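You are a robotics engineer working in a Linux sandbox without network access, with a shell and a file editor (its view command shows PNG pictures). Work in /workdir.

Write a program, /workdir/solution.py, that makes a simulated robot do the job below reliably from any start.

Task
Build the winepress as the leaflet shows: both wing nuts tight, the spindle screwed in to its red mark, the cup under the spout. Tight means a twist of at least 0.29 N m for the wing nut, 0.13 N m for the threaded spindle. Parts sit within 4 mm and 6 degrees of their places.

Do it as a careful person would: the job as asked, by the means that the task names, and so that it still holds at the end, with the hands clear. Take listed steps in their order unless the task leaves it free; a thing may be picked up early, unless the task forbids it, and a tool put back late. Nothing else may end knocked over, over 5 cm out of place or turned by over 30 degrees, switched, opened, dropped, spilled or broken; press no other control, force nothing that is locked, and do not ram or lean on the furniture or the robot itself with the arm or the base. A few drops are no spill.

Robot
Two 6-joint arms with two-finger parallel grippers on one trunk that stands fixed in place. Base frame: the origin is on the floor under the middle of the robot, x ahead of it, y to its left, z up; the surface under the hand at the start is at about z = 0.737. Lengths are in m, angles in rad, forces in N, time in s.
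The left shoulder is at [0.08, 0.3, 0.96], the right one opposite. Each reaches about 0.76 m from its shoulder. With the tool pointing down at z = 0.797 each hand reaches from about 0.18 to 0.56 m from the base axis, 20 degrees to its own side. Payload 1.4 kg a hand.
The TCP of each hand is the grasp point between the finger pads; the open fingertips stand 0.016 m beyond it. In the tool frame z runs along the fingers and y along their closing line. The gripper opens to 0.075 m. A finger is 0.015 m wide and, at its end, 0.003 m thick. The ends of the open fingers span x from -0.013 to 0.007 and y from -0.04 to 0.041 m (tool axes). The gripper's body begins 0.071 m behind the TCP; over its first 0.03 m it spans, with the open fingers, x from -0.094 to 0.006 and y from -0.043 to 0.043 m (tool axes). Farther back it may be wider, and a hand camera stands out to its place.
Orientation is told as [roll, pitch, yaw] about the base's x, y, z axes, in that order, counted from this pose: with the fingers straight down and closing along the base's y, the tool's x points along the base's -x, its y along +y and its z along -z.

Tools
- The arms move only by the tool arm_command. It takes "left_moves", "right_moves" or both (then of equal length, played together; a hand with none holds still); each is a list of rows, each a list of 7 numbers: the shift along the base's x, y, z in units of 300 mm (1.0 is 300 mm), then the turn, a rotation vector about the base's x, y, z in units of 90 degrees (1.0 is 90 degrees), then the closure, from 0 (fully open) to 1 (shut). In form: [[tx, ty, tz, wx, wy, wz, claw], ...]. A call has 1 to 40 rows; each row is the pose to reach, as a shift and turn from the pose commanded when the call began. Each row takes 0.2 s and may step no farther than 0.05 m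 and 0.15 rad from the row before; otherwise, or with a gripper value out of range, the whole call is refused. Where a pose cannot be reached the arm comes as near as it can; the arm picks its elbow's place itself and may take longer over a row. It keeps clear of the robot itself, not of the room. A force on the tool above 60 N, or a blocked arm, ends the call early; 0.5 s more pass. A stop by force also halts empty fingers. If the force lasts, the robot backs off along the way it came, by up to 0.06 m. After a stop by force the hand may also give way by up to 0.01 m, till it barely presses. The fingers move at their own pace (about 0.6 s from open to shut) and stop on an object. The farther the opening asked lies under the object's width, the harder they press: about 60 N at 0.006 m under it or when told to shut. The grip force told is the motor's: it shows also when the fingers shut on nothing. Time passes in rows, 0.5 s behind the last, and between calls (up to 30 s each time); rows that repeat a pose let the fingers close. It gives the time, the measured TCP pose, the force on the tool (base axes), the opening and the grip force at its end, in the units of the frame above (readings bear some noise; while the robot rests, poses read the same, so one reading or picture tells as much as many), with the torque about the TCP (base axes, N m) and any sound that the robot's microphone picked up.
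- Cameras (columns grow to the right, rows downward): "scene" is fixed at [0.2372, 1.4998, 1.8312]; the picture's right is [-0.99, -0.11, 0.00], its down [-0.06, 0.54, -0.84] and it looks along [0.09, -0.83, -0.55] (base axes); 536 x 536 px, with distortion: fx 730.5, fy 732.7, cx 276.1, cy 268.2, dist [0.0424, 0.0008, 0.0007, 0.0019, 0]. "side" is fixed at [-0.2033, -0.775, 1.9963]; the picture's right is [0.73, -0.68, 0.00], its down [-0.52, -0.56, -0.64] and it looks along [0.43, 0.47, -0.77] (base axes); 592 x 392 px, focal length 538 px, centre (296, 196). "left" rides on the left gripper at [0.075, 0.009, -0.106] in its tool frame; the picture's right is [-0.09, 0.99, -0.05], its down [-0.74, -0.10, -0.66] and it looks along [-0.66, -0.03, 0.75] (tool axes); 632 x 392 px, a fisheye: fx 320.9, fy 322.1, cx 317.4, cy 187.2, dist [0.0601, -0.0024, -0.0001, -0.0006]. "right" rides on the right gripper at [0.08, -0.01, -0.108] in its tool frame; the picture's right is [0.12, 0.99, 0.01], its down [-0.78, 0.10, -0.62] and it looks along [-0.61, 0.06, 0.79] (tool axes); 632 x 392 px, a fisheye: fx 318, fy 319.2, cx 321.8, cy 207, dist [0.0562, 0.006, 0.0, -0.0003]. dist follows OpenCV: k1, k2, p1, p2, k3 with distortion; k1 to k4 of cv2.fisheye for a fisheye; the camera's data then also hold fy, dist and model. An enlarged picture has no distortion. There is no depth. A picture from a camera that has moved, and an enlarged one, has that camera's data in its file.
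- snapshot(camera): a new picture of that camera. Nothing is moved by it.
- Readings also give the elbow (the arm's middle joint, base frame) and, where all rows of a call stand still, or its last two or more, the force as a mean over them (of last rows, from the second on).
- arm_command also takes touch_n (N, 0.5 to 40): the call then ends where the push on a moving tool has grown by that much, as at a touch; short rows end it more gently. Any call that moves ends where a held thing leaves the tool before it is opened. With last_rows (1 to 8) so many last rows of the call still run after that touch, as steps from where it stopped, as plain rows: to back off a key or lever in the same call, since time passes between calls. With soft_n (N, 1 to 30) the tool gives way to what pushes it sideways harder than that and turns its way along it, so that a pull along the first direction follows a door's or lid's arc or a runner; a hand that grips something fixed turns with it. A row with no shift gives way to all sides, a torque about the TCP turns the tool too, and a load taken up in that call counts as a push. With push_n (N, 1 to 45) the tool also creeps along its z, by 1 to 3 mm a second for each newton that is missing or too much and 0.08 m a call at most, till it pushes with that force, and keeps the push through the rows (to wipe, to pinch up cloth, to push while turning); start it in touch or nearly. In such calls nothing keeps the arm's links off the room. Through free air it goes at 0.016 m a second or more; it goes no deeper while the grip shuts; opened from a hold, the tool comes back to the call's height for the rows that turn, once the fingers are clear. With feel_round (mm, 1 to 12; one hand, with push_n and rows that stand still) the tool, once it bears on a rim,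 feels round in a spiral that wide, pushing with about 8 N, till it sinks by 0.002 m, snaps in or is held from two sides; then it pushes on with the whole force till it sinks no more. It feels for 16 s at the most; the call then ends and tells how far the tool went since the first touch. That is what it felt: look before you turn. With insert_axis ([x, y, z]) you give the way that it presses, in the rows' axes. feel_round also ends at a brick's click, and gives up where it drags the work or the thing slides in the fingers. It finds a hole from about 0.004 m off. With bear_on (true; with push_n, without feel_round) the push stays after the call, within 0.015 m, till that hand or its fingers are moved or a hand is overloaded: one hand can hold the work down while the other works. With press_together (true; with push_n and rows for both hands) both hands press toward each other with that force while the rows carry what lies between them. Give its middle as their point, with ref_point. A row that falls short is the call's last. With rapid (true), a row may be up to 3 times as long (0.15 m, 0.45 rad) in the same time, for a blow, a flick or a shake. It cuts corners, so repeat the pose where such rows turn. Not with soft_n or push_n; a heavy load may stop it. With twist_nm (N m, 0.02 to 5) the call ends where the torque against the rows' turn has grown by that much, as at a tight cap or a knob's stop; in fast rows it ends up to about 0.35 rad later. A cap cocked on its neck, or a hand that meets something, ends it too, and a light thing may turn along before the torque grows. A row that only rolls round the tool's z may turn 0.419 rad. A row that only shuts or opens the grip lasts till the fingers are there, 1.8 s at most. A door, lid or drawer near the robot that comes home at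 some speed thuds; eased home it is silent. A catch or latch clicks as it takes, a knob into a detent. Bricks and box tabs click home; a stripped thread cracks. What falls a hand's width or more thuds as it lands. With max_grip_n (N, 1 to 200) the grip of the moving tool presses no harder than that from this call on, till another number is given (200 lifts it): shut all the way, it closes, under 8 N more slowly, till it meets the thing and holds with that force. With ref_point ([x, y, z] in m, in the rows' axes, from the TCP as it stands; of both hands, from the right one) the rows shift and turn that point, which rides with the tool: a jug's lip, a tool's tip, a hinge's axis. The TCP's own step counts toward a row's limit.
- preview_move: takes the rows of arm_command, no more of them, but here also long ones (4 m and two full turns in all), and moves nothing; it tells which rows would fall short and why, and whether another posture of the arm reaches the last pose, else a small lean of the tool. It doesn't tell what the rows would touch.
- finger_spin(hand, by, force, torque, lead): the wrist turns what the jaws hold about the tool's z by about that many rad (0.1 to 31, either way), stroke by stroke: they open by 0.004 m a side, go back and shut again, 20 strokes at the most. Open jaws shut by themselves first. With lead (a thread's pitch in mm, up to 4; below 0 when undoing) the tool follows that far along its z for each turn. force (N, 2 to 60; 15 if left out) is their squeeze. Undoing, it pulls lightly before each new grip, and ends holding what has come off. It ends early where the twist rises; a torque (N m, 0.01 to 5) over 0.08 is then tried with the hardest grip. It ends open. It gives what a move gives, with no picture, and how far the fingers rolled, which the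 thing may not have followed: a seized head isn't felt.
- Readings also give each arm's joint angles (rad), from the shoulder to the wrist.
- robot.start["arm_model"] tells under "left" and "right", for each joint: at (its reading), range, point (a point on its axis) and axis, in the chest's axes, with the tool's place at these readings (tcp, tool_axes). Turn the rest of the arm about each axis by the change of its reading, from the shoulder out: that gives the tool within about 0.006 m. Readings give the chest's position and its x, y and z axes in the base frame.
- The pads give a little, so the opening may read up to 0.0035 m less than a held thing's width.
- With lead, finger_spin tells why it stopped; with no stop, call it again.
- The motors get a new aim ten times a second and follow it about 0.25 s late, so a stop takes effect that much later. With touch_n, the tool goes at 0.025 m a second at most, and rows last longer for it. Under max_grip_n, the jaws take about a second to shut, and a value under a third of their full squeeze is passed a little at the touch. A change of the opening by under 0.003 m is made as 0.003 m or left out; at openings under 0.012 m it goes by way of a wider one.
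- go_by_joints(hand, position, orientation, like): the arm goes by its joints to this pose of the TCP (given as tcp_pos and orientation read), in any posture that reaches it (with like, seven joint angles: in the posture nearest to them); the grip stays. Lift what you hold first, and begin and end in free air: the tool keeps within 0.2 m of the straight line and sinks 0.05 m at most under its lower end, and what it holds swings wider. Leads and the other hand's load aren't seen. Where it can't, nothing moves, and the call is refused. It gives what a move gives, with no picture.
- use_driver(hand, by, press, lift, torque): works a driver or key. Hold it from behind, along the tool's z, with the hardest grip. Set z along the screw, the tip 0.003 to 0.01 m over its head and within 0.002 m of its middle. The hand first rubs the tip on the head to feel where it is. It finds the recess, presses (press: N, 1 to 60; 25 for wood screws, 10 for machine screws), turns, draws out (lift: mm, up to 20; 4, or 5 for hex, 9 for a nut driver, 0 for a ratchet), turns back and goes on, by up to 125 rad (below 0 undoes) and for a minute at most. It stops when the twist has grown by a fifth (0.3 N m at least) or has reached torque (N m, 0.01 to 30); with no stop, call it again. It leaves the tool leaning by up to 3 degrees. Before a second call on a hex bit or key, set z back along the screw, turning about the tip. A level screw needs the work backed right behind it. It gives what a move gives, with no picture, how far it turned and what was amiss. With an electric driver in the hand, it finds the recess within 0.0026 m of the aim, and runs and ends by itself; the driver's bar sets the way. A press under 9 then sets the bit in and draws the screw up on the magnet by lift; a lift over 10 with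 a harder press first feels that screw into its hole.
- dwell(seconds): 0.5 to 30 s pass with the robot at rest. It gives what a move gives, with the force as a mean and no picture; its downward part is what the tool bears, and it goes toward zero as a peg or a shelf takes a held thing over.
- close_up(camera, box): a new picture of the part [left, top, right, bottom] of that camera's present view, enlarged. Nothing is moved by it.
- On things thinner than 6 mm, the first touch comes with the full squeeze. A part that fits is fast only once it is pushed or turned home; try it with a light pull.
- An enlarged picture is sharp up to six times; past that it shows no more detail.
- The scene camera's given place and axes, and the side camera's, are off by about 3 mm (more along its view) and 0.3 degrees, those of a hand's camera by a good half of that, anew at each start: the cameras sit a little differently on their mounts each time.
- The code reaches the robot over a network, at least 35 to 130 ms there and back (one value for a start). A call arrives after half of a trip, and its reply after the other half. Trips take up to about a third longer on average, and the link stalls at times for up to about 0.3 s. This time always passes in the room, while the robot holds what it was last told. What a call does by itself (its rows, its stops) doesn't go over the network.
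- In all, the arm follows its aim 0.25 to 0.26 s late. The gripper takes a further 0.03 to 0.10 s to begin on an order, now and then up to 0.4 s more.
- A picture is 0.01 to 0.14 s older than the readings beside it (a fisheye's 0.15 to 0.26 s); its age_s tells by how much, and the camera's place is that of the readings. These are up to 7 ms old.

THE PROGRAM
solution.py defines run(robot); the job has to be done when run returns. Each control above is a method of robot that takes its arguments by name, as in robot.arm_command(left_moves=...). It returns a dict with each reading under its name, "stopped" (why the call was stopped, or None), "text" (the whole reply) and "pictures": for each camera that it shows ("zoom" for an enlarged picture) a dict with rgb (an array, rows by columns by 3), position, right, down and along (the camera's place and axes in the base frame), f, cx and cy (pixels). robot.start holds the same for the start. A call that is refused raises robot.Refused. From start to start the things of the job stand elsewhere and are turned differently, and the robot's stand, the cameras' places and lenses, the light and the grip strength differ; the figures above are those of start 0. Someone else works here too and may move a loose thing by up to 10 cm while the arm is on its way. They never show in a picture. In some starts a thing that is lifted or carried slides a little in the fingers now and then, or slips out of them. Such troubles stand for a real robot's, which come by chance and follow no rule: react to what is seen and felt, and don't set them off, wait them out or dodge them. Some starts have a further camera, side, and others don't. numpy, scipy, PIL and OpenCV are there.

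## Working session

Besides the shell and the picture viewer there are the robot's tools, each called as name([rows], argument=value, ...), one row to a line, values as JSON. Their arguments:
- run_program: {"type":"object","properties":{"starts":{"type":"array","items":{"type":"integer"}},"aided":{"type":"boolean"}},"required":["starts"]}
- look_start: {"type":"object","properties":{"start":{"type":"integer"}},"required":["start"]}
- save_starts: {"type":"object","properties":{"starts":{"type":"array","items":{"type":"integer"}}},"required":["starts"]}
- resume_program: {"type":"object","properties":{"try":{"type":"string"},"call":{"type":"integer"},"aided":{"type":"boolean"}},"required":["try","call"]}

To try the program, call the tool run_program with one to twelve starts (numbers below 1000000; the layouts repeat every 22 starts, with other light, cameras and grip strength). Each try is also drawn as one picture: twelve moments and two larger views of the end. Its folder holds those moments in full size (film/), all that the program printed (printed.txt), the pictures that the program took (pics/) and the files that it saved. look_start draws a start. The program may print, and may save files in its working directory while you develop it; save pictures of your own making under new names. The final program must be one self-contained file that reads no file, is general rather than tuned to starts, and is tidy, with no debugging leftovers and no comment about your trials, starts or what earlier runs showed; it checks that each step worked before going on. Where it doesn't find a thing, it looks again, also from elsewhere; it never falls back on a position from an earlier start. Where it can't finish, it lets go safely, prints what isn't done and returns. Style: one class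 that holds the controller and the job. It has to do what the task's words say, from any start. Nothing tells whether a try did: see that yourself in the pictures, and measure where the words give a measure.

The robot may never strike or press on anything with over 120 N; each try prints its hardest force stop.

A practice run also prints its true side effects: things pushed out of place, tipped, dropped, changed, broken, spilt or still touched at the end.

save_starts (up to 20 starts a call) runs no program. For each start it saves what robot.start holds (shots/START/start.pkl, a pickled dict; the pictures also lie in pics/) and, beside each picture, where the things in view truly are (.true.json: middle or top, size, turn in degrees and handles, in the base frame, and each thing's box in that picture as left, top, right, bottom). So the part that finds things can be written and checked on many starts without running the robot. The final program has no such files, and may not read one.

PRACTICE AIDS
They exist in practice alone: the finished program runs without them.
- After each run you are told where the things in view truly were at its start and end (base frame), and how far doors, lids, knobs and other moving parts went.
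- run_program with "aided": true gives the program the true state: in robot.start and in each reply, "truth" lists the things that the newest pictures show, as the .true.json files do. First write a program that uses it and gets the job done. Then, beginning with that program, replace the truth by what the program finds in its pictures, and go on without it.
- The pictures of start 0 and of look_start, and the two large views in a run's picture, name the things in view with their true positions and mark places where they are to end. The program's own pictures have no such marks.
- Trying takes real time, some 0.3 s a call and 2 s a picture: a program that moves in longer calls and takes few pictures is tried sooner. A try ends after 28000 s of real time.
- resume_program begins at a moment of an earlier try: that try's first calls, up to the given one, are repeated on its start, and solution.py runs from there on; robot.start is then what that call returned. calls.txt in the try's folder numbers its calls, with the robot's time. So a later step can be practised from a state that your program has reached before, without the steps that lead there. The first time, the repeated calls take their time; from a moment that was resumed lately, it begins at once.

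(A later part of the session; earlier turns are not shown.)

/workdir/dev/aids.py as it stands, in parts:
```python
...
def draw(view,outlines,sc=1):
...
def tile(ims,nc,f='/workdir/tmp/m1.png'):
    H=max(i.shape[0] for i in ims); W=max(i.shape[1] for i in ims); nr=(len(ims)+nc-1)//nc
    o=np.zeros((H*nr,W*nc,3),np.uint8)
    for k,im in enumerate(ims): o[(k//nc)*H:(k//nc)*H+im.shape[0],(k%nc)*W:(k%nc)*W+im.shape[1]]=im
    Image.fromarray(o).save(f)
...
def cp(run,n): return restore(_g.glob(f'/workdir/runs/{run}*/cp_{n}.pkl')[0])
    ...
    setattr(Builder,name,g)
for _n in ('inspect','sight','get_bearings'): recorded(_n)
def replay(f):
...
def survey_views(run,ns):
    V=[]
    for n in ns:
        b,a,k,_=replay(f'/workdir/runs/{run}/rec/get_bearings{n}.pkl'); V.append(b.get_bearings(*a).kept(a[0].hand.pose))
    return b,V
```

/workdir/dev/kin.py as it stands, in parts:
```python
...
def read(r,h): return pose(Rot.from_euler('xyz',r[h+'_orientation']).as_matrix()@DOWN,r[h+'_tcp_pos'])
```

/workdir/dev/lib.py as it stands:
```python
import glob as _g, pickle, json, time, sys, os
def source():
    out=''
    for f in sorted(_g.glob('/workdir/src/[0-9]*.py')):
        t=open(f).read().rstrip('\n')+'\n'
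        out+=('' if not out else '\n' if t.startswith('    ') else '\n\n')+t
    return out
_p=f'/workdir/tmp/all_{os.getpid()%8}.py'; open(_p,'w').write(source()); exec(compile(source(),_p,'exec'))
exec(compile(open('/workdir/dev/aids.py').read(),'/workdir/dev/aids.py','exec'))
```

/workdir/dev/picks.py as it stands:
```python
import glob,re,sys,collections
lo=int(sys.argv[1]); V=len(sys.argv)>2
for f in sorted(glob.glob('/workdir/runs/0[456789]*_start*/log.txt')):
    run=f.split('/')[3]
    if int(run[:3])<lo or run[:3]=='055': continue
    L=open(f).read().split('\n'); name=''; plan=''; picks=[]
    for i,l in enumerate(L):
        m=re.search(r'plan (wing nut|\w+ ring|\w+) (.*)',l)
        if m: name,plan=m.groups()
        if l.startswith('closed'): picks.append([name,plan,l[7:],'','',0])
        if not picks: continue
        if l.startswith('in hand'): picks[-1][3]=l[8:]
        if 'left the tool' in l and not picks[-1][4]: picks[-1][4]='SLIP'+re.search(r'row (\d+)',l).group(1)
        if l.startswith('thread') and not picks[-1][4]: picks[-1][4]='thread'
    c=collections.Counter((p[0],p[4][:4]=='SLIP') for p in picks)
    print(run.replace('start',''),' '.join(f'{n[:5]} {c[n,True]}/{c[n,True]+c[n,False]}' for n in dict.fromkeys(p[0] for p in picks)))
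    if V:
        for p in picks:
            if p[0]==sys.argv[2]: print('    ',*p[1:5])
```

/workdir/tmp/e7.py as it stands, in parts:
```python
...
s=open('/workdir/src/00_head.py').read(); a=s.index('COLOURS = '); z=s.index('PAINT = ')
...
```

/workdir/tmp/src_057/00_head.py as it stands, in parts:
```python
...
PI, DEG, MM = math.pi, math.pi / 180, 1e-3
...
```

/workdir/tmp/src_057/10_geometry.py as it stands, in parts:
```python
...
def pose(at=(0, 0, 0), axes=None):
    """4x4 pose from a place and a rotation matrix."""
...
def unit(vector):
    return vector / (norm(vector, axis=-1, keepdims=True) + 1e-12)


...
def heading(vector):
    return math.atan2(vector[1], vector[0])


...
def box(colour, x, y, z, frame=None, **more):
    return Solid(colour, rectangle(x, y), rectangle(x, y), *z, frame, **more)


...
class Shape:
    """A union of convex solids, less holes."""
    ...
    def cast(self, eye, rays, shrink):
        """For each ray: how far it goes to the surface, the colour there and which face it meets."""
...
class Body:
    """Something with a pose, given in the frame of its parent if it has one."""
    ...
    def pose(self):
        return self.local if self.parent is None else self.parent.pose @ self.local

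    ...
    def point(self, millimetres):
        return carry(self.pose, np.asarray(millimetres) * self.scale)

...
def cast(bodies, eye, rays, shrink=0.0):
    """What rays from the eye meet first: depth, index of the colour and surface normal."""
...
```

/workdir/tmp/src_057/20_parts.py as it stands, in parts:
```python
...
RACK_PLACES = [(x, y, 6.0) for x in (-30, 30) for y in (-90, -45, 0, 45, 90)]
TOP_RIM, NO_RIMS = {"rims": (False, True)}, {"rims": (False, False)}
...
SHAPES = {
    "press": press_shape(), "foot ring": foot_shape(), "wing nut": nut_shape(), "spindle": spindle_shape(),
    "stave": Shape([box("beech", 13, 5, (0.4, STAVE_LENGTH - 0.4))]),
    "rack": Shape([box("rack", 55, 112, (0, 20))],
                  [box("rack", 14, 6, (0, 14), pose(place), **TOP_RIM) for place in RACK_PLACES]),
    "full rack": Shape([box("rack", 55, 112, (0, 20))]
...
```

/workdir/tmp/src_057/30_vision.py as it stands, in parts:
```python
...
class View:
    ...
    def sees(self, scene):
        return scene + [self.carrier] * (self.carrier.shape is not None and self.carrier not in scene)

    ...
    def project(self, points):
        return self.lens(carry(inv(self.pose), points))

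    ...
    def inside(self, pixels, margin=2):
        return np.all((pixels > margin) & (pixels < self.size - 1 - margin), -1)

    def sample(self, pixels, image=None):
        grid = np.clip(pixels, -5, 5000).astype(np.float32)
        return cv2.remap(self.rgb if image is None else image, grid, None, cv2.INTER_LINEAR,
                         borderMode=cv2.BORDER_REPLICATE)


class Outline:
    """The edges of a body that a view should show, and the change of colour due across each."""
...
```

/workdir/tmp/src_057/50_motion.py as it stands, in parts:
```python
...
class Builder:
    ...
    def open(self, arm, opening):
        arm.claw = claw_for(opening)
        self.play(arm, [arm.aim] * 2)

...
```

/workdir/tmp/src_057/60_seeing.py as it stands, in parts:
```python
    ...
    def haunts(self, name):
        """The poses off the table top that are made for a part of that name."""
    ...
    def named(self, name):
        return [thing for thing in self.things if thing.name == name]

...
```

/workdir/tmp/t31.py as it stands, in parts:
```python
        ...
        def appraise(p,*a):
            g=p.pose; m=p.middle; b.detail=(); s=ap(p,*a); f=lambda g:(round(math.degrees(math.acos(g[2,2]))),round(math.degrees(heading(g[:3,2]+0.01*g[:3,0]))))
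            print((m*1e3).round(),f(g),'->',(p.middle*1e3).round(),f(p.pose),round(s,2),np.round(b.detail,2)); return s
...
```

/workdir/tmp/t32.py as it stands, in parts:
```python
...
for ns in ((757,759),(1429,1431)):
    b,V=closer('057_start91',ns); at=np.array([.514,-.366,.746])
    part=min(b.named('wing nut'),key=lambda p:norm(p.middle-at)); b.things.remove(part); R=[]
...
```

```bash
cd /workdir; cat >> dev/aids.py <<'E'
def crop(v,at,outl=[],r=40,sc=4):
    u=v.project(at).astype(int); im=np.pad(draw(v,outl,sc),((r*sc,r*sc),(r*sc,r*sc),(0,0))); return im[u[1]*sc:(u[1]+2*r)*sc,u[0]*sc:(u[0]+2*r)*sc]
E
cat > tmp/t35.py <<'E'
exec(open('/workdir/dev/lib.py').read())
at=np.array([.41,.19,.77]); ims=[]
for ns in ((189,191,193,204),(628,630,632,643)):
    b,V=survey_views('057_start146',ns)
    ims+=[crop(v,at,r=50,sc=3) for v in V]
tile(ims,4)
E
python3 tmp/t35.py
```

```text
(no output)
```

View /workdir/tmp/m1.png

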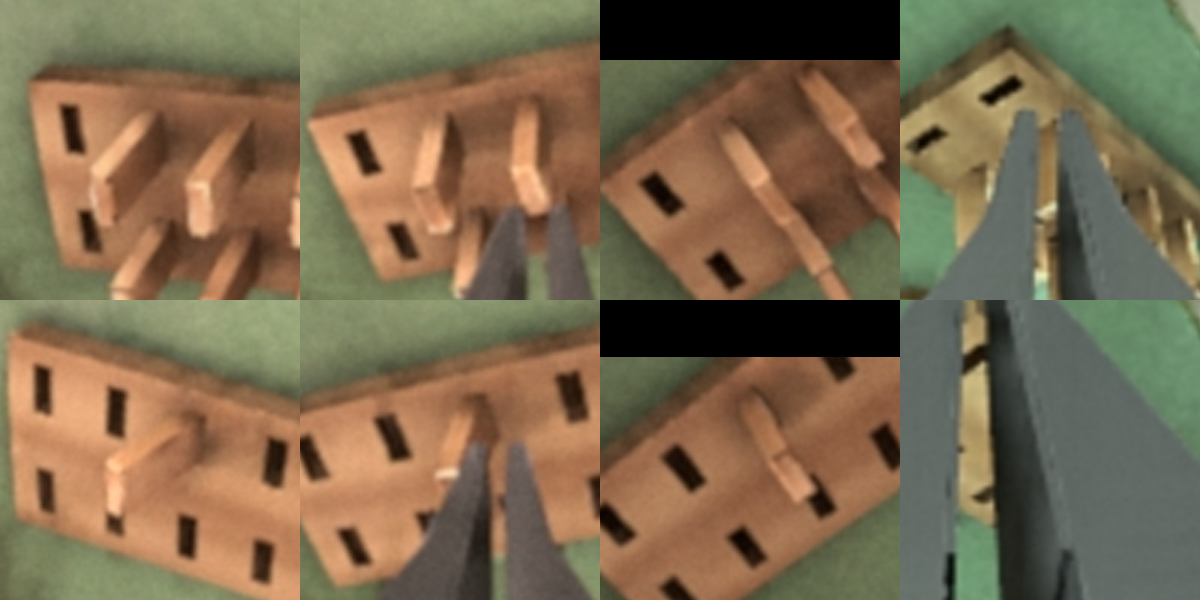

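```bash
cd /workdir; cat > tmp/t36.py <<'E'
exec(open('/workdir/dev/lib.py').read())
for n in (66,100,176,183,241,274,321,365,441,481,552,622):
    b=cp('057_start146',n); r=b.named('rack')[0]
    print(n,(r.at*1e3).round(),round(heading(r.pose[:3,0])/DEG,1),[tuple((s.local[:2,3]/b.scale).round().astype(int).tolist()) for s in b.named('stave') if s.parent is r],[(s.middle*1e3).round().tolist() for s in b.named('stave') if s.parent is None])
b,V=survey_views('057_start146',(189,191,193)); ims=[]
for v in V[:2]: ims.append(draw(v,[Outline(v,x,v.sees(b.scene)) for x in b.things if x.name in('rack','stave')]))
tile(ims,2)
E
python3 tmp/t36.py; grep -v "^   leg" runs/057_start146/log.txt | sed -n 90p | cut -c330-; sed -n 178,186p runs/057_start146/calls.txt | cut -c1-200
```

```text
66 [438. 229. 735.] 1.5 [(-30, -90), (-30, -45), (-30, 0), (-30, 45), (-30, 90), (30, -90), (30, -45), (30, 0), (30, 45), (30, 90)] []
100 [436. 233. 735.] 1.5 [(-30, -45), (-30, 0), (-30, 45), (-30, 90), (30, -90), (30, -45), (30, 0), (30, 45), (30, 90)] []
176 [436. 231. 736.] 1.5 [(-30, -45), (-30, 0), (-30, 45), (-30, 90), (30, -45), (30, 0), (30, 45), (30, 90)] []
183 [443. 232. 736.] 2.0 [(-30, -45), (-30, 45), (-30, 90), (30, -45), (30, 0), (30, 45), (30, 90)] [[414.0, 232.0, 779.0]]
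241 [438. 230. 736.] -0.3 [(-30, 45), (-30, 90), (30, -45), (30, 0), (30, 45), (30, 90)] [[388.0, 186.0, 748.0]]
274 [436. 231. 736.] 1.2 [(-30, 45), (-30, 90), (30, 0), (30, 45), (30, 90)] [[388.0, 186.0, 748.0]]
321 [438. 229. 735.] 1.2 [(-30, 45), (-30, 90), (30, 45), (30, 90)] [[388.0, 186.0, 748.0]]
365 [438. 230. 735.] 0.0 [(-30, 45), (-30, 90), (30, 90)] [[388.0, 186.0, 748.0]]
441 [439. 229. 735.] -0.0 [(-30, 45), (-30, 90)] [[388.0, 186.0, 748.0]]
481 [438. 232. 735.] -1.2 [(-30, 90)] [[388.0, 186.0, 748.0]]
552 [440. 231. 735.] -1.5 [] [[388.0, 186.0, 748.0]]
622 [434. 204. 735.] 0.4 [] []
0 [0.428, -0.349, 0.756]; plan stave 3.8 right 90 64 8; 4.7 left 0 25 0;
178 263.0 s arm_command
179 267.7 s arm_command
180 273.4 s arm_command
181 273.5 s snapshot
182 275.6 s arm_command
183 275.6 s snapshot
184 282.6 s arm_command
185 284.6 s arm_command
186 285.6 s arm_command
```

View /workdir/tmp/m1.png

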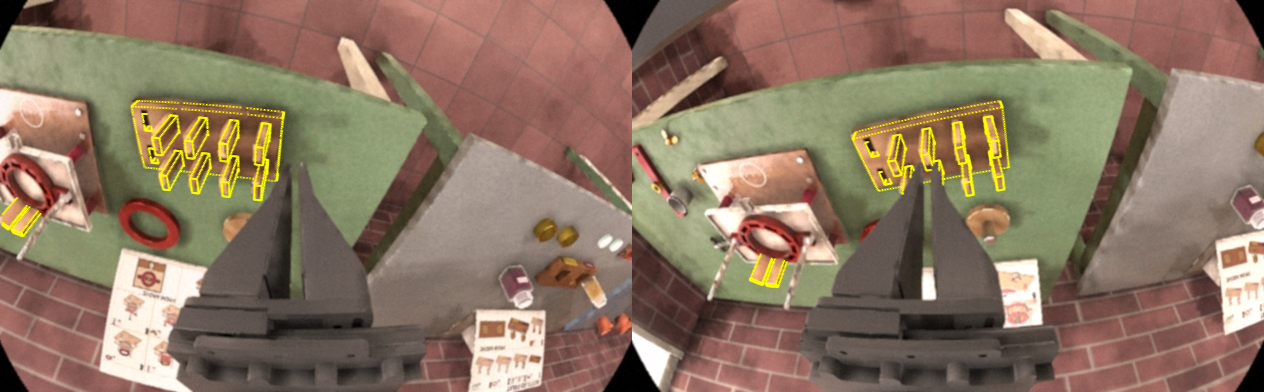

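```bash
cd /workdir; cat tmp/bench.py | head -40; ls runs/042*/ | head -20; cat > tmp/t37.py <<'E'
exec(open('/workdir/dev/lib.py').read())
QUIET=True
if len(sys.argv)>1:
    SHAPES["rack"]=Shape([box("black", 14.3, 6.3, (-0.3, 13.6), pose(place), **NO_RIMS) for place in RACK_PLACES]+[box("rack", 55, 112, (0, 20))],
                  [box("rack", 14, 6, (0, 14), pose(place), **TOP_RIM) for place in RACK_PLACES])
for ns in ((189,191,193,195,197,200,202,204,206,208),(628,630,632,634,636,639,641,643,645,647),(658,660,662,664,666,669,671,673,675,677),(688,690,692,694,696,699,701,703,705,707),(719,721,723,725,727,730,732,734,736,738),(749,751,753,755,757,760,762,764,766,768)):
    b,V=survey_views('057_start146',ns)
    b.things=[t for t in b.things if not(t.name=='stave' and t.parent is None)]
    for fallen in (False,True):
      out=[]
      for g in b.haunts('stave')[:10]:
        p=Body('stave',SHAPES['stave'],g,scale=b.scale); b.detail=(0,0,0); s=b.appraise(p,V,0.75,fallen); out.append(f'{s:.2f}'+(f'({b.detail[0]:.2f},{b.detail[1]:.2f})' if s>.6 else ''))
      print(*out)
E
python3 tmp/t37.py 1 | head -20
```

```text
runs/042_start0/:
calls.txt
cp_67.pkl
drop1.pkl
drop7.pkl
film.png
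log.txt
printed.txt
solution.py

runs/042_start13/:
calls.txt
cp_61.pkl
drop1.pkl
drop2.pkl
drop5.pkl
drop7.pkl
film.png
log.txt
printed.txt
0.00 0.00 0.00 0.00 0.00 0.00 0.00 0.00 0.00 0.00
0.89(0.69,0.22) 0.00 0.00 0.00 0.00 0.62(0.45,0.16) 0.00 0.00 0.00 0.00
0.00 0.00 0.00 0.00 0.00 0.00 0.00 0.00 0.00 0.00
0.91(0.70,0.22) 1.00(0.80,0.24) 1.14(0.78,0.39) 0.98(0.75,0.23) 0.83(0.62,0.21) 0.76(0.58,0.21) 0.78(0.56,0.22) 0.68(0.53,0.14) 0.68(0.51,0.17) 0.73(0.52,0.21)
0.00 0.00 0.00 0.00 0.00 0.00 0.00 0.00 0.00 0.00
0.93(0.73,0.23) 0.94(0.74,0.21) 1.09(0.74,0.35) 1.05(0.81,0.24) 1.15(0.80,0.35) 0.72(0.59,0.17) 0.85(0.61,0.24) 0.76(0.63,0.13) 0.76(0.60,0.17) 0.79(0.58,0.24)
0.00 0.00 0.00 0.00 0.00 0.00 0.00 0.00 0.00 0.00
0.96(0.72,0.27) 1.01(0.79,0.22) 0.00 0.91(0.70,0.22) 0.87(0.64,0.26) 0.79(0.58,0.22) 0.76(0.58,0.20) 0.74(0.55,0.19) 0.66(0.51,0.17) 0.71(0.53,0.18)
0.00 0.00 0.00 0.00 0.00 0.00 0.00 0.00 0.00 0.00
0.95(0.73,0.24) 1.02(0.81,0.22) 1.07(0.79,0.27) 1.00(0.79,0.21) 1.09(0.81,0.28) 0.77(0.59,0.20) 0.79(0.59,0.21) 0.71(0.54,0.17) 0.70(0.53,0.19) 0.68(0.51,0.17)
0.00 0.00 0.00 0.00 0.00 0.00 0.00 0.00 0.00 0.41
0.95(0.75,0.24) 1.12(0.85,0.27) 1.03(0.76,0.27) 1.07(0.83,0.23) 0.81(0.64,0.17) 0.85(0.59,0.26) 0.74(0.56,0.18) 0.66(0.50,0.16) 0.64(0.51,0.15) 0.66(0.49,0.16)cat: tmp/bench.py: No such file or directory
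```

```bash
cd /workdir; cat > tmp/t38.py <<'E'
exec(open('/workdir/dev/lib.py').read())
QUIET=True
def surveys(run):
    ns=sorted(int(f.split('bearings')[1][:-4]) for f in _g.glob(f'/workdir/runs/{run}/rec/get_bearings*.pkl')); k=0
    while k+9<len(ns):
        if ns[k+9]-ns[k]<=20 and ns[k+4]-ns[k]==8: yield ns[k:k+10]; k+=10
        else: k+=1
for run in ('057_start146','057_start91','057_start95'):
  for ns in list(surveys(run))[:4]:
    b,V=survey_views(run,ns)
    b.things=[t for t in b.things if not(t.name=='stave' and t.parent is None)]; rack=b.named('rack')[0]; out=[]
    for place in RACK_PLACES:
        stave = Body("stave", SHAPES["stave"], pose(b.scale * np.array(place)), rack, b.scale)
        points = stave.point([(x, y, 14) for y in (0, -4, 4, -16, 16) for x in (-6, 6)]); shades=[]
        for view in V:
            pixels = view.project(points)
            if np.all(view.inside(pixels) & (cast(view.sees(b.scene), view.eye, unit(points - view.eye))[0] > norm(points - view.eye, axis=1) - 0.003)):
                light = view.sample(pixels[None], view.tones)[0, :, 2]
                shades.append(np.median(light[6:]) - light[:6].min())
        out.append(f'{np.median(shades):.2f}({min(shades):.2f},{max(shades):.2f},{len(shades)})'.replace('0.','.') if shades else '-')
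    print(run[-3:],ns[0],*out)
E
python3 tmp/t38.py | head -20
```

```text
146 189 .44(.22,.62,7) - .10(-.07,.19,3) - - .42(.16,.51,7) - - - -
146 566 -.14(-.18,-.08,6) .01(-.06,.10,5) -.05(-.10,.01,5) -.02(-.07,.11,4) .09(-.01,.18,4) -.08(-.15,.00,8) -.07(-.11,-.06,6) -.06(-.10,-.03,4) -.03(-.06,-.01,4) .08(.02,.18,4)
146 628 .42(.28,.63,6) .44(.27,.53,6) .13(.03,.15,6) .40(.25,.50,4) .40(.20,.47,4) .34(.27,.49,6) .29(.24,.61,5) .39(.25,.49,5) .42(.21,.52,6) .47(.19,.60,5)
146 658 .50(.30,.60,6) .57(.26,.62,5) .10(.05,.16,5) .39(.10,.49,5) .40(.18,.50,5) .42(.20,.53,8) .42(.22,.61,6) .38(.23,.51,5) .47(.15,.59,5) .45(.15,.47,5)
t91 540 .48(.31,.55,7) .52(.21,.59,6) .43(.25,.58,5) .34(.27,.65,6) .43(.22,.71,6) .36(.27,.45,7) .45(.24,.53,5) .43(.22,.53,5) .32(.22,.51,5) .33(.17,.58,5)
t91 768 .43(.30,.60,6) .50(.33,.54,4) .51(.33,.66,4) .55(.18,.66,4) .52(.25,.62,5) .36(.21,.71,8) .35(.24,.75,7) .42(.23,.52,4) .48(.20,.60,4) .46(.24,.58,5)
t91 827 .51(.26,.63,7) .47(.28,.64,7) .43(.20,.66,7) .48(.20,.62,6) .41(.25,.65,6) .39(.24,.48,7) .41(.22,.62,6) .45(.22,.68,6) .51(.26,.59,6) .56(.26,.64,5)
t91 857 .46(.28,.57,7) .47(.26,.61,7) .52(.27,.65,6) .53(.32,.73,6) .45(.21,.57,6) .38(.23,.53,7) .47(.24,.51,7) .52(.24,.57,6) .41(.22,.67,6) .47(.23,.57,5)
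t95 170 - - - - - - - - - -
t95 699 .34(.18,.58,4) .30(.20,.46,4) .27(.19,.44,4) .34(.22,.49,4) .29(.17,.45,4) .27(.24,.49,5) .27(.22,.40,5) .28(.16,.40,4) .21(.16,.46,4) .32(.16,.57,4)
t95 1337 .51(.34,.55,3) .39(.27,.51,2) .37(.27,.47,2) .43(.27,.68,3) .46(.43,.49,2) .42(.33,.42,3) .39(.32,.47,2) .39(.28,.50,2) .44(.25,.46,3) .31(.21,.56,3)
t95 1367 .30(.21,.59,5) .38(.19,.66,4) .43(.18,.53,3) .43(.19,.62,3) .39(.16,.41,3) .39(.20,.45,5) .30(.18,.51,5) .24(.20,.77,5) .35(.19,.50,2) .43(.14,.46,3)
```

```bash
cd /workdir; python3 dev/picks.py 57 "wing nut" | head -70 | cut -c1-170; grep -h "plan wing" runs/057_*/log.txt | sed 's/.*\(wing nut [0-9.]* [0-9.]* \[[^]]*\]; plan wing\)/\1/' | cut -c1-130 | head -70
```

```text
057_110 foot  0/1 stave 0/12 top r 0/1 plate 0/1 beam 0/1 wing  0/9 spind 0/1 cup 0/1
     stand -; 3.7 right 90 18 0; 39.3 40.8 [1.0 2.1 -3.3|-0.3 -0.9 0.4] [0.0 0.2 -2.8|0.3 -0.7 0.1] 
     stand -; 3.2 right 90 112 0; 39.8 40.8 [-0.6 0.6 -3.5|-0.0 -0.2 0.1] [0.8 -0.0 -2.9|-1.1 -0.7 0.1] 
     stand 2.1 right 90 80 0; -; 39.8 40.8 [-0.8 0.7 -3.8|-0.4 -0.6 0.2] [0.6 -1.1 -3.1|-5.0 -6.2 -0.5] 
     1.5 right 90 48 0; -; 39.8 40.8 [-2.5 0.0 -7.8|-0.0 -0.0 -0.0] [-4.6 -0.2 -7.8|0.6 6.4 1.5] thread
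     stand -; 4.7 right 90 0 0; 39.8 40.8 [-0.7 0.8 -4.7|0.1 -0.3 0.3] [0.2 -0.6 -4.9|0.2 -0.0 0.2] 
     stand -; 2.9 right 90 120 0; 39.8 40.8 [-0.5 2.2 -3.6|-0.1 -0.2 -0.1] [0.9 0.1 -3.4|-0.7 -0.7 0.7] 
     stand 1.8 right 90 80 0; -; 39.8 40.8 [-2.0 0.1 -4.4|0.2 -0.8 -0.3] [1.9 2.3 -1.9|7.1 -6.8 1.6] 
     0.9 right 90 44 0; -; 39.8 40.8 [-2.2 0.1 -7.6|-0.1 -0.1 -0.1] [-3.9 0.9 -10.0|4.5 8.4 3.1] 
     1.0 right 90 40 0; -; 39.8 40.8 [-0.3 0.6 -8.4|-0.2 -0.1 -0.1] [-3.0 0.6 -8.3|3.6 12.2 2.3] thread
057_121 foot  0/2 stave 1/14 top r 0/1 plate 0/1 beam 0/1 wing  0/6 spind 0/1 cup 0/1
     stand -; 4.2 right 90 18 0; 39.4 41.2 [1.9 0.4 -2.9|-0.2 -0.2 0.0] [0.6 0.6 -2.6|-0.3 -0.4 0.3] 
     stand -; 3.4 right 90 88 0; 39.8 41.2 [-4.4 0.8 -2.7|-0.1 -1.1 -0.1] [-1.6 -0.1 -1.7|0.2 -1.7 0.9] 
     stand 1.7 right 90 80 0; -; 39.8 41.2 [-1.8 -1.1 -4.5|0.1 -0.5 -0.5] [1.8 2.0 -2.9|6.9 -5.9 1.9] 
     1.2 right 90 52 0; -; 40.0 41.2 [-2.2 -0.4 -7.8|-0.1 0.2 0.1] [-1.7 -0.1 -9.2|-0.0 -0.3 0.4] thread
     stand 2.6 right 90 80 0; -; 39.5 41.2 [-1.4 -1.8 -4.0|0.3 -0.5 0.2] [0.4 2.2 -3.6|7.7 -0.7 2.5] 
     1.0 right 90 44 0; -; 40.0 41.2 [-2.0 -0.6 -8.4|0.1 -0.2 0.3] [-5.0 0.7 -8.0|2.6 11.1 1.5] thread
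057_146 foot  0/1 stave 0/13
057_91 foot  0/2 stave 0/10 top r 0/1 plate 0/3 beam 0/1 wing  0/6
     stand -; 4.5 right 0 32 0; 11.1 26.5 [1.2 -0.7 -6.5|0.2 1.1 0.3] [1.1 0.9 -6.2|-0.2 0.8 0.4] 
     stand -; 4.6 right 90 40 0; 41.1 42.4 [3.1 0.5 -6.8|-0.3 0.7 -0.0] [1.3 -0.5 -4.9|-0.0 0.1 0.0] 
     stand 2.4 right 90 72 0; -; 32.0 42.4 [-2.5 2.2 -4.4|-0.3 -0.7 0.1]  
     stand -; 5.0 right 90 128 0; 41.3 42.4 [1.7 0.5 -5.2|-0.3 0.0 0.3] [2.6 -3.0 -4.7|-9.3 2.6 -0.7] 
     stand 2.4 right 90 80 0; -; 41.0 42.4 [-3.3 -2.3 -4.3|0.2 -1.2 0.1] [2.9 2.0 -2.8|7.2 -4.6 2.9] 
     1.7 right 90 64 0; -; 41.1 42.4 [-4.7 -0.7 -5.9|0.0 -0.1 0.1] [-3.9 -0.2 -4.9|-0.1 -2.0 -0.6] thread
057_93 foot  0/2 stave 0/11 top r 0/1 plate 0/1 beam 0/1 wing  0/5 spind 0/2 cup 0/1
     stand 2.3 right 90 72 0; -; 41.1 42.1 [-0.9 -0.6 -3.9|0.2 -0.4 0.1] [2.3 0.5 -6.1|3.2 -8.4 2.2] 
     1.2 left 90 48 0; -; 41.1 42.1 [-2.1 -0.2 -7.7|-0.0 0.0 0.2] [-4.4 -1.1 -10.6|-5.0 6.2 -1.5] thread
     stand -; 4.0 right 90 120 0; 41.1 42.1 [0.3 -0.6 -3.7|0.1 -0.2 -0.5] [4.8 -0.4 -4.7|-0.6 -18.2 -2.2] 
     stand 1.5 right 90 72 0; -; 41.0 42.1 [-1.3 -0.6 -4.8|0.1 -0.6 -0.2] [1.8 -0.1 -6.3|0.4 -11.1 0.3] 
     1.1 right 90 48 0; -; 41.1 42.1 [-1.3 -1.2 -8.2|-0.1 0.3 -0.0] [-2.8 0.1 -7.2|1.5 7.1 1.0] thread
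057_94 foot  0/1 stave 0/11 top r 0/1 plate 0/2 beam 0/1 wing  0/6 spind 0/2 cup 0/1
     stand 2.8 right 90 72 0; -; 40.0 41.0 [-2.3 0.3 -5.0|0.1 -0.4 -0.2] [1.9 1.1 -6.0|3.7 -10.0 1.1] 
     2.6 left 90 72 0; -; 40.0 41.0 [-5.4 0.8 -5.8|-0.2 0.1 0.2] [-3.2 -0.9 -7.2|-3.8 -13.0 -1.4] thread
     stand -; 4.3 right 90 112 0; 40.0 41.0 [0.0 1.4 -3.8|-0.4 -0.6 -0.1] [0.6 0.0 -3.3|0.9 -0.9 -0.1] 
     stand -; 2.9 right 90 112 0; 40.0 41.0 [-0.3 0.9 -4.5|-0.3 -0.2 -0.3] [1.3 -0.2 -2.7|-0.9 -0.1 0.9] 
     stand 1.7 right 90 72 0; -; 39.8 41.0 [-1.7 -0.9 -5.4|0.5 -0.9 -0.5] [2.2 2.8 -4.1|9.8 -7.4 2.9] 
     1.2 right 90 48 0; -; 40.0 41.0 [-1.9 -0.2 -9.0|-0.0 0.2 0.3] [-3.1 0.7 -8.0|2.8 6.3 3.0] thread
057_95 foot  0/3 stave 0/10 top r 0/1 plate 0/1 beam 0/1 wing  1/4
     stand -; 3.6 left 90 120 0; 40.5 41.7 [2.9 -0.8 -3.0|0.1 -0.1 -0.0] [5.8 3.6 -5.4|12.9 -0.5 2.7] 
     stand 1.9 right 90 72 0; -; 40.5 41.7 [-2.1 -0.2 -4.7|0.0 -0.6 -0.2] [0.5 1.9 -4.4|6.9 -6.9 3.7] 
     1.2 left 90 44 0; -; 40.8 41.7 [-1.1 1.6 -7.8|0.1 0.1 0.3] [-3.3 -0.6 -9.9|-3.0 9.9 -2.5] thread
     stand -; 3.7 right 0 18 0; 16.2 26.1 [1.8 -0.0 -6.7|0.0 0.1 0.3] [1.8 -0.0 -6.6|-0.0 -0.1 0.3] SLIP4
057_96 foot  0/1 stave 0/12 top r 0/1 plate 0/1 beam 0/1 wing  0/6 spind 0/2 cup 0/1
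     stand -; 4.3 right 90 18 0; 43.2 44.5 [1.6 -0.6 -4.7|-0.1 0.2 -0.2] [1.0 -0.2 -4.5|-0.2 0.1 -0.0] 
     stand 1.9 right 90 72 0; -; 42.8 44.5 [-3.8 0.2 -5.1|0.2 -1.3 0.5] [1.5 3.0 -5.0|11.0 -8.2 4.8] 
     1.5 left 90 64 0; -; 43.2 44.5 [-4.4 0.3 -6.1|0.1 0.1 0.3] [-1.4 -0.1 -7.6|-0.9 -9.4 -1.9] thread
     stand -; 4.9 right 90 32 0; 43.2 44.5 [3.0 0.1 -5.8|-0.3 0.3 -0.0] [1.1 -0.5 -4.4|-0.2 -0.1 0.2] 
     stand 2.5 right 90 72 0; -; 42.8 44.5 [-2.0 -1.1 -4.2|0.3 -0.7 0.6] [0.7 2.9 -4.6|9.8 -7.7 3.0] 
     2.8 right 90 56 0; -; 43.2 44.5 [-4.2 0.6 -7.3|-0.2 0.0 -0.2] [-3.9 -0.2 -6.2|-0.9 4.2 -0.1] thread
wing nut 1.49 0 [0.373, -0.395, 0.743]; plan wing nut stand -; 3.7 right 90 18 0;
wing nut 1.54 0 [0.446, -0.393, 0.742]; plan wing nut stand -; 3.2 right 90 112 0;
wing nut 1.31 0 [0.426, -0.39, 0.743]; plan wing nut stand 2.1 right 90 80 0; -;
wing nut 1.54 0 [0.452, -0.416, 0.746]; plan wing nut 1.5 right 90 48 0; -;
wing nut 1.52 0 [0.301, -0.058, 0.743]; plan wing nut stand -; 4.7 right 90 0 0;
wing nut 1.51 0 [0.47, -0.353, 0.743]; plan wing nut stand -; 2.9 right 90 120 0;
wing nut 1.24 0 [0.511, -0.341, 0.743]; plan wing nut stand 1.8 right 90 80 0; -;
wing nut 1.53 0 [0.513, -0.34, 0.747]; plan wing nut 0.9 right 90 44 0; -;
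wing nut 1.53 0 [0.581, -0.232, 0.747]; plan wing nut 1.0 right 90 40 0; -;
wing nut 1.39 0 [0.351, -0.11, 0.75]; plan wing nut stand -; 4.2 right 90 18 0;
wing nut 1.5 0 [0.425, -0.312, 0.75]; plan wing nut stand -; 3.4 right 90 88 0;
wing nut 1.24 0 [0.451, -0.313, 0.75]; plan wing nut stand 1.7 right 90 80 0; -;
wing nut 1.55 0 [0.524, -0.313, 0.754]; plan wing nut 1.2 right 90 52 0; -;
wing nut 1.4 0 [0.326, -0.207, 0.75]; plan wing nut stand 2.6 right 90 80 0; -;
wing nut 1.55 0 [0.427, -0.27, 0.754]; plan wing nut 1.0 right 90 44 0; -;
wing nut 1.25 0 [0.383, -0.558, 0.746]; plan wing nut stand -; 4.5 right 0 32 0;
wing nut 0.86 0.16 [0.521, -0.369, 0.745]; plan wing nut stand -; 3.3 right 90 128 0;
wing nut 1.04 0.0 [0.644, -0.521, 0.746]; plan wing nut stand -; 4.6 right 90 40 0;
wing nut 1.23 0.0 [0.532, -0.438, 0.746]; plan wing nut stand 2.4 right 90 72 0; -;
wing nut 0.88 0.62 [0.578, -0.58, 0.746]; plan wing nut stand -; 5.0 right 90 128 0;
wing nut 1.44 0 [0.478, -0.449, 0.746]; plan wing nut stand 2.4 right 90 80 0; -;
wing nut 1.5 0 [0.471, -0.288, 0.749]; plan wing nut 1.7 right 90 64 0; -;
wing nut -0.19 0.36 [0.521, -0.368, 0.745]; plan wing nut stand -; 2.7 right 90 120 0;
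wing nut 1.54 0 [0.332, -0.242, 0.736]; plan wing nut stand 2.3 right 90 72 0; -;
wing nut 1.51 0 [0.372, -0.198, 0.74]; plan wing nut 1.2 left 90 48 0; -;
wing nut 1.48 0 [0.325, 0.059, 0.735]; plan wing nut stand -; 4.0 right 90 120 0;
wing nut 1.36 0 [0.467, -0.289, 0.736]; plan wing nut stand 1.5 right 90 72 0; -;
wing nut 1.54 0 [0.442, -0.267, 0.739]; plan wing nut 1.1 right 90 48 0; -;
wing nut 1.45 0 [0.438, -0.268, 0.747]; plan wing nut stand 2.8 right 90 72 0; -;
wing nut 1.56 0 [0.424, -0.269, 0.751]; plan wing nut 2.6 left 90 72 0; -;
wing nut 1.5 0 [0.386, -0.148, 0.747]; plan wing nut stand -; 4.3 right 90 112 0;
wing nut 1.55 0 [0.497, -0.352, 0.747]; plan wing nut stand -; 2.9 right 90 112 0;
wing nut 1.23 0 [0.474, -0.257, 0.747]; plan wing nut stand 1.7 right 90 72 0; -;
wing nut 1.55 0 [0.48, -0.268, 0.751]; plan wing nut 1.2 right 90 48 0; -;
wing nut 1.28 0 [0.355, -0.07, 0.746]; plan wing nut stand -; 3.6 left 90 120 0;
wing nut 1.2 0 [0.401, -0.091, 0.746]; plan wing nut stand 1.9 right 90 72 0; -;
wing nut 1.54 0 [0.44, -0.102, 0.75]; plan wing nut 1.2 left 90 44 0; -;
wing nut 1.19 0 [0.401, -0.241, 0.746]; plan wing nut stand -; 3.7 right 0 18 0;
wing nut 1.44 0 [0.449, -0.167, 0.738]; plan wing nut stand -; 4.3 right 90 18 0;
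wing nut 1.34 0 [0.414, -0.245, 0.738]; plan wing nut stand 1.9 right 90 72 0; -;
wing nut 1.54 0 [0.46, -0.205, 0.742]; plan wing nut 1.5 left 90 64 0; -;
wing nut 1.49 0 [0.464, -0.473, 0.738]; plan wing nut stand -; 4.9 right 90 32 0;
wing nut 1.33 0 [0.522, -0.413, 0.738]; plan wing nut stand 2.5 right 90 72 0; -;
wing nut 1.45 0 [0.47, -0.49, 0.742]; plan wing nut 2.8 right 90 56 0; -;
```

```bash
cd /workdir; grep -n "grips\|squeeze" src/*.py | grep -v "_grips" | cut -c1-200; cat dev/nut3.py | head -30; ls dev
```

```text
src/40_arm.py:132:    def grips(self):
src/40_arm.py:176:        self.opening, self.squeeze, self.force, self.torque = [
src/50_motion.py:71:        if arm.held and ("left the tool" in stopped or arm.grip.width > 5 and not arm.grips):
src/70_handling.py:113:        if starts and ends and move.strain > 20:  # it takes two stops: the first is where new grips open up
src/70_handling.py:176:        if not (-4.5 * MM < arm.opening - grip.width * self.scale < 4.5 * MM if exact else arm.grips):
src/80_screwing.py:52:        while turned < angle and twist < limit and arm.grips:
src/80_screwing.py:76:        return tool, bool(arm.grips)
src/90_job.py:108:            elif arm.grips or arm.squeeze > 3:
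import glob,re,sys,numpy as np
V=lambda s:np.array([float(x) for x in re.findall(r'-?\d+\.\d',s)])
for f in sorted(glob.glob(f'/workdir/runs/{sys.argv[1]}*_start*/log.txt')):
    run=f.split('/')[3]; cur=None
    for l in open(f).read().split('\n'):
        m=re.search(r'plan wing nut ([\d.]+) (\w+) 90 (\d+) 0; -',l)
        if m: cur=[run[9:],m.group(1),m.group(2)[0],m.group(3),'|']; t=float(m.group(3)); held=False
        if not cur: continue
        if l.startswith('in hand'): t+=V(l)[4]; held=True; cur.append('h%.0f'%t)
        m=re.search(r'look\d+ .*wing(\[.*?\])',l)
        if m and held: t-=V(m.group(1))[3]; cur.append('%.0f'%t)
        if l.startswith('line up'): cur[-1]+='L'
        if l.startswith('seek'): cur.append('s%.1f'%V(l)[2])
        if l.startswith('thread'): cur.append('T'+'/'.join(l.split()[1:3]))
        if l.startswith(('Trying','##')): print(*cur,l.split(':')[1][:30] if l[0]=='T' else ''); cur=None
aids.py
arm0.py
base.py
bench0.py
bench1.py
build.py
c1.py
c2.py
dimfit.py
dims.pkl
dims.py
dims2.pkl
e1.py
e2.py
e3.py
ed.py
f1.py
f2.py
fit2.py
fl.sh
go.py
handfit.py
kin.py
lib.py
nut2.py
nut3.py
nutstat.py
p1.py
picks.py
sim.py
sk.py
slides.py
t1.py
t2.py
t3.py
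t4.py
t5.py
t6.py
t7.py
x1.py
x10.py
x2.py
x3.py
x4.py
x5.py
x6.py
x7.py
x8.py
x9.py
x_survey.py
xs.py
```

```bash
cd /workdir; cat src/80_screwing.py; cat dev/sim.py
```

```text
    # ------------------------------------------------------------ screwing

    def circle(self, arm, tool, axis, first, last, pace=0.1):
        """Swings a hand pose about the upright through a point, from one angle to another."""
        angles = np.linspace(first, last, int(abs(last - first) / pace) + 2)[1:]
        self.play(arm, [arm.solve(swung(tool, axis, angle)) for angle in angles])

    def start_thread(self, arm, seat):
        """Turns the held part under a light push; tells whether it then holds against a pull, and else lifts it off."""
        part = arm.held
        tool = self.hand_for(arm, shifted(seat.pose, -0.003 * UP))
        end, sunk = -FIRST_TURN, max(part.at[2], seat.at[2] + 0.001)
        while end > -2.0 and self.strain(arm, [swung(tool, seat.at, end - 0.1)], arm.opening, [part]) < 2:
            end -= 0.1
        self.circle(arm, tool, seat.at, 0, end, 0.08)
        for pull, give in ((0.009, 0.0013), (0.016, 0.003)):
            self.slide(arm, shifted(swung(tool, seat.at, end), pull * UP), 0.002)
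            self.inspect(arm, {part: self.in_hand(arm, 0.4)})
            self.note("thread", round(end / DEG), round((part.at[2] - seat.at[2]) / MM, 1), arm.force)
            if part.at[2] < sunk + give and norm((part.at - seat.at)[:2]) < 0.007:
                self.slide(arm, swung(tool, seat.at, end), 0.002)
                return True
        self.circle(arm, shifted(tool, pull * UP), seat.at, end, 0)
        return False

    def hold_on(self, part, height, azimuth, tilt):
        """The hand's pose with the fingers on both sides of an upright part's axis."""
        return tool_pose(part.point((0, 0, height)), azimuth, tilt * DEG) @ pose(-0.01 * UP)

    def sweep(self, part, seat):
        """The arm, the tilt and a wide span of azimuths in which a hand can go round the part, all its way down."""
        best, thread = (0.0,), THREADS[part.name]
        for arm, tilt in itertools.product(self.arms, thread.tilts):
            worth = 0.0
            for azimuth in heading(part.at - arm.base) + np.arange(-65, 66, 5) * DEG:
                tool = self.hold_on(part, thread.holds[0][0], azimuth, tilt)
                strain = self.strain(arm, [tool, shifted(tool, seat.at - part.at)], thread.opening(self.scale), [part])
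                first = first if worth else azimuth
                worth = worth + 1 - 0.2 * strain - 0.08 * thread.tilts.index(tilt) if strain < 2.5 else 0.0
                best = max(best, (worth, arm, tilt, first, azimuth), key=lambda entry: entry[0])
        if not best[0]:
            self.daring = min(self.daring + 0.1, 0.3)
            raise Failed(f"no room to turn the {part.name}")
        _, arm, tilt, low, high = best
        spare = max(0.0, high - low - 1.85) / 2
        return arm, tilt, low + spare, high - spare

    def stroke(self, arm, seat, tool, angle, stride, limit):
        """Turns the gripped part clockwise by the angle, at most a stride at a time, until a twist is felt; returns the last felt."""
        turned, twist = 0.0, 0.0
        self.twists = []  # dev
        while turned < angle and twist < limit and arm.grips:
            step = min(angle - turned, max(2 * DEG, stride * (1 - twist / limit)))
            self.circle(arm, tool, seat.at, -turned, -turned - step, 0.03 + 0.1 * step)
            turned += step + 1e-9
            twist = (arm.torque + np.cross(arm.hand.at - seat.at, arm.force))[2]
            self.twists.append(round(100 * twist))  # dev
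        return twist

    def regrip(self, arm, part, seat, tool, tilt, low, high):
        """Goes back round the part with open jaws and takes a new hold; returns the hand's pose and whether the hold is good."""
        holds, wings = THREADS[part.name].holds, heading(part.pose[:3, 0])
        quarters = math.floor((high + 0.1 - wings) / (PI / 2))
        azimuth = wings + quarters * PI / 2
        if len(holds) == 1 or azimuth < low + 0.3:
            quarters, azimuth = quarters + 1, high
        self.circle(arm, self.hold_on(part, holds[-1][0] + 2, 0, tilt), seat.at, heading(tool[:3, 2]), azimuth, 0.12)
        self.find_on_thread(arm, part)
        skew = wrap(heading(part.pose[:3, 0]) - wings, PI) * (len(holds) > 1)
        height, width = holds[quarters % len(holds)]
        if abs(skew) > 0.25:
            return self.hold_on(part, height, azimuth, tilt), False
        tool = self.hold_on(part, height, min(azimuth + skew, high + 0.1), tilt)
        self.settle(arm, tool, 2 * MM, 2)
        self.open(arm, width * self.scale - 0.012)
        return tool, bool(arm.grips)

    def on_thread(self, part, top):
        """Whether a part stands upright in line with a thread, at most a little above its top."""
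        error = self.misplacement(part, top)
        return norm(error[:2]) < 0.007 and -0.035 < error[2] < 0.001 and part.radius * norm(error[3:]) < 0.006

    def find_on_thread(self, arm, part):
        """Sees how far a part is screwed down and how it is turned."""
        if self.inspect(arm, {part: spread([0.05, 0.05, 0.8], [0.1, 0.1, 10])}, 0.006, 0.5) < 0.3:
            part.attach(None)
            raise Failed(f"the {part.name} is no longer seen on its thread")

    def tighten(self, part, seat):
        """Screws a part whose thread has taken down to its seat, stroke by stroke, and tightens it."""
        thread, idling, firm = THREADS[part.name], [0.03], 0
        part.attach(self.press)
        part.local = seat.local @ pose((part.at - seat.at) * UP) @ turn(z=heading(part.local[:3, 0]))
        arm, tilt, low, high = self.sweep(part, seat)
        self.note("sweep", arm.name, tilt, round(low / DEG), round(high / DEG))
        tools = [self.hold_on(part, thread.holds[-1][0] + 2, azimuth, tilt) for azimuth in np.linspace(high, low, 4)]
        tool, wide = tools[-1], thread.opening(self.scale)
        self.set_jaws(arm, wide)
        self.watch(arm, part.skin(part.pose), tools + [tool @ pose(-0.03 * UP)])
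        self.travel(arm, tool @ pose(-0.025 * UP))
        self.find_on_thread(arm, part)
        self.slide(arm, tool, 0.006)
        for _ in range(60):
            tool, good = self.regrip(arm, part, seat, tool, tilt, low, high)
            before = heading(arm.hand.pose[:3, 2])
            height, idle = part.at[2] - seat.at[2], np.median(idling)
            home = height < 0.002
            stride = 4 * DEG if firm else thread.twist / 0.04 * DEG if home else 1.0
            pushed = shifted(tool, -0.005 * (height > 0.0045) * UP)  # a thread that has barely taken could climb off
            twist = self.stroke(arm, seat, pushed, wrap(heading(tool[:3, 2]) - low) * good, stride, idle + thread.twist) - idle
            turned = wrap(heading(arm.hand.pose[:3, 2]) - before)
            self.note("stroke", round((part.at - seat.at)[2] / MM, 1), round(arm.opening / MM, 1), round(turned / DEG), *self.twists)
            tool = swung(tool, seat.at, turned)
            self.open(arm, wide)
            firm = firm + 1 if home and twist > 1.25 * thread.needed else firm * (turned > -0.6)
            turned = min(0.0, turned + 0.3 * twist)  # the pads give
            part.local = part.local @ turn(z=turned) @ pose(turned / (2 * PI) * thread.pitch * MM * UP)
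            if firm > 3 or firm > 1 and twist > thread.twist:
                self.slide(arm, shifted(tool @ pose(-0.03 * UP), 0.005 * UP), 0.008)
                self.tight.append(part)
                return
            idling += [idle + twist] * (good and not home)
        raise Failed(f"the {part.name} does not get tight")
"""offline smoke test: ideal robot, no vision. usage: sim.py [p=0.02] layouts..."""
import sys,os; A=sys.argv[1:]; sys.argv=['x']
exec(open('/workdir/dev/p1.py').read())
P=[float(a[2:]) for a in A if a.startswith('p=')]; P=P[0] if P else 0; A=[int(a) for a in A if a.isdigit()]
class Sim:
    class Refused(Exception): pass
    def __init__(s,b): s.b=b; s.cmd={a.name:a.command.copy() for a in b.arms}; s.w={a.name:0.004 for a in b.arms}; s.n=0; s.worst=(1,'')
    def arm_command(s,**k):
        (key,rows),=k.items(); n=key[:-6]; a=[a for a in s.b.arms if a.name==n][0]; c0=s.cmd[n]; s.n+=1; last=np.zeros(7)
        assert 0<len(rows)<=40
        for r in np.array(rows):
            if norm(r[:3]-last[:3])*.3>.05 or norm(rotvec(pose((0,0,0),rot(r[3:6]*PI/2)@rot(last[3:6]*PI/2).T)))>.15: raise s.Refused('step')
            last=r; c=pose(c0[:3,3]+r[:3]*.3,rot(r[3:6]*PI/2)@c0[:3,:3]); q=a.inverse(c)+a.droop
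            g=s.b.gaps(a.balls(q,s.w[n]),[a.held]).min()
            if a.held and sys._getframe(2).f_code.co_name=='travel':
                m=carry(a.place(q)@a.held.local,a.held.shape.middle*s.b.scale); s.__dict__.setdefault('car',[]).append((carry(inv(s.b.press.pose),m)[0]-s.b.bounds[0,0],m[2]-s.b.table.at[2]))
            if g<s.worst[0]: s.worst=(g,s.b.what+' '+sys._getframe(3).f_code.co_name)
        s.cmd[n]=c; w=(1-r[6])*FULL_OPENING; f=sys._getframe(3).f_code.co_name; L=sys._getframe(3).f_locals
        if f=='pick' and 'exact' in L: s.stop=n,L['grip'].width*s.b.scale
        if f=='regrip' and 'width' in L and sys._getframe(2).f_code.co_name=='open': s.stop=n,L['width']*s.b.scale
        if getattr(s,'stop',[0])[0]==n: s.__dict__.setdefault('blk',{})[n]=s.stop[1]; s.stop=[0]
        blk=s.__dict__.setdefault('blk',{})
        if n in blk and w>blk[n]: del blk[n]
        s.w[n]=blk.get(n,w); out={'text':'','stopped':None}
        for e in s.b.arms:
            T=e.forward(e.inverse(s.cmd[e.name])+e.droop-e.lead); m=e.name
            out.update({m+'_tcp_pos':T[:3,3],m+'_orientation':Rotation.from_matrix(T[:3,:3]@TOOL_DOWN.T).as_euler('xyz'),m+'_width':s.w[m],m+'_grasp_force':0,m+'_wrist_force':[0,0,0],m+'_ft_torque':[0,0,0.6*(f=='stroke' and sys._getframe(4).f_locals['part'].at[2]<L['seat'].at[2])]})
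        return out
for i in A:
    b=world(i); t=time.time(); rng=np.random.default_rng(i); b.what=''
    for a in b.arms: a.anchor()
    b.robot=Sim(b)
    def note(s,*a,**k):
        if a[0]=='DONE': s.what='after '+a[1]
        if a[0]=='plan' and a[1] in os.environ.get('PLAN',''): print('  ',*a[1:])
        if a[:2]==('DONE','set the cup') and os.environ.get('NUDGE'): t=s.fitted('top ring')[0]; t.local=shifted(t.local,[0.005,0,0])
    Builder.note=note
    b.shoot=lambda arm,*a: arm.camera; b.get_bearings=lambda arm: arm.camera; b.look=lambda *a,**k: 0.0 if rng.random()<P else 0.7
    b.still_there=lambda *a: True; st=b.start_thread; b.start_thread=lambda *a: rng.random()<0.6 or st(*a)
    def stock(v):
        for n in SHAPES: b.things=[x for x in b.things if x not in [y for y in b.named(n) if True][COUNTS.get(n,1):]]
    b.take_stock=stock
    class C: range=np.ones(1,bool); places=np.zeros((1,3))
    b.chart=lambda v:C()
    def find(name,views,chart,known,best): b.things.append(Body(name,SHAPES[name],known[0],scale=b.scale)); return b.things[-1]
    if os.environ.get('OFF'):
        done=set(); rel=b.release
        def release(arm,*a):
            part=arm.held; rel(arm,*a)
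            if sys._getframe(1).f_code.co_name=='put' and part.name in LOOSE_FITS and part.name not in done: done.add(part.name); part.local=shifted(part.local,[0.003,0.002,0])
        b.release=release
    b.find=find; b.build()
    print(i,b.robot.n,'calls; worst gap %.1f %s'%(b.robot.worst[0]*1e3,b.robot.worst[1]),f'{time.time()-t:.0f}s',flush=True)
    if os.environ.get('CAR'): c=np.array(b.robot.car); print('   carry rows',len(c),'beyond edge %.2f within 5cm %.2f'%((c[:,0]<0).mean(),(c[:,0]<.05).mean()),'heights',np.percentile(c[:,1],[25,50,75,90,100]),'edge x %.2f'%(b.press.at[0]+b.bounds[0,0]))
```

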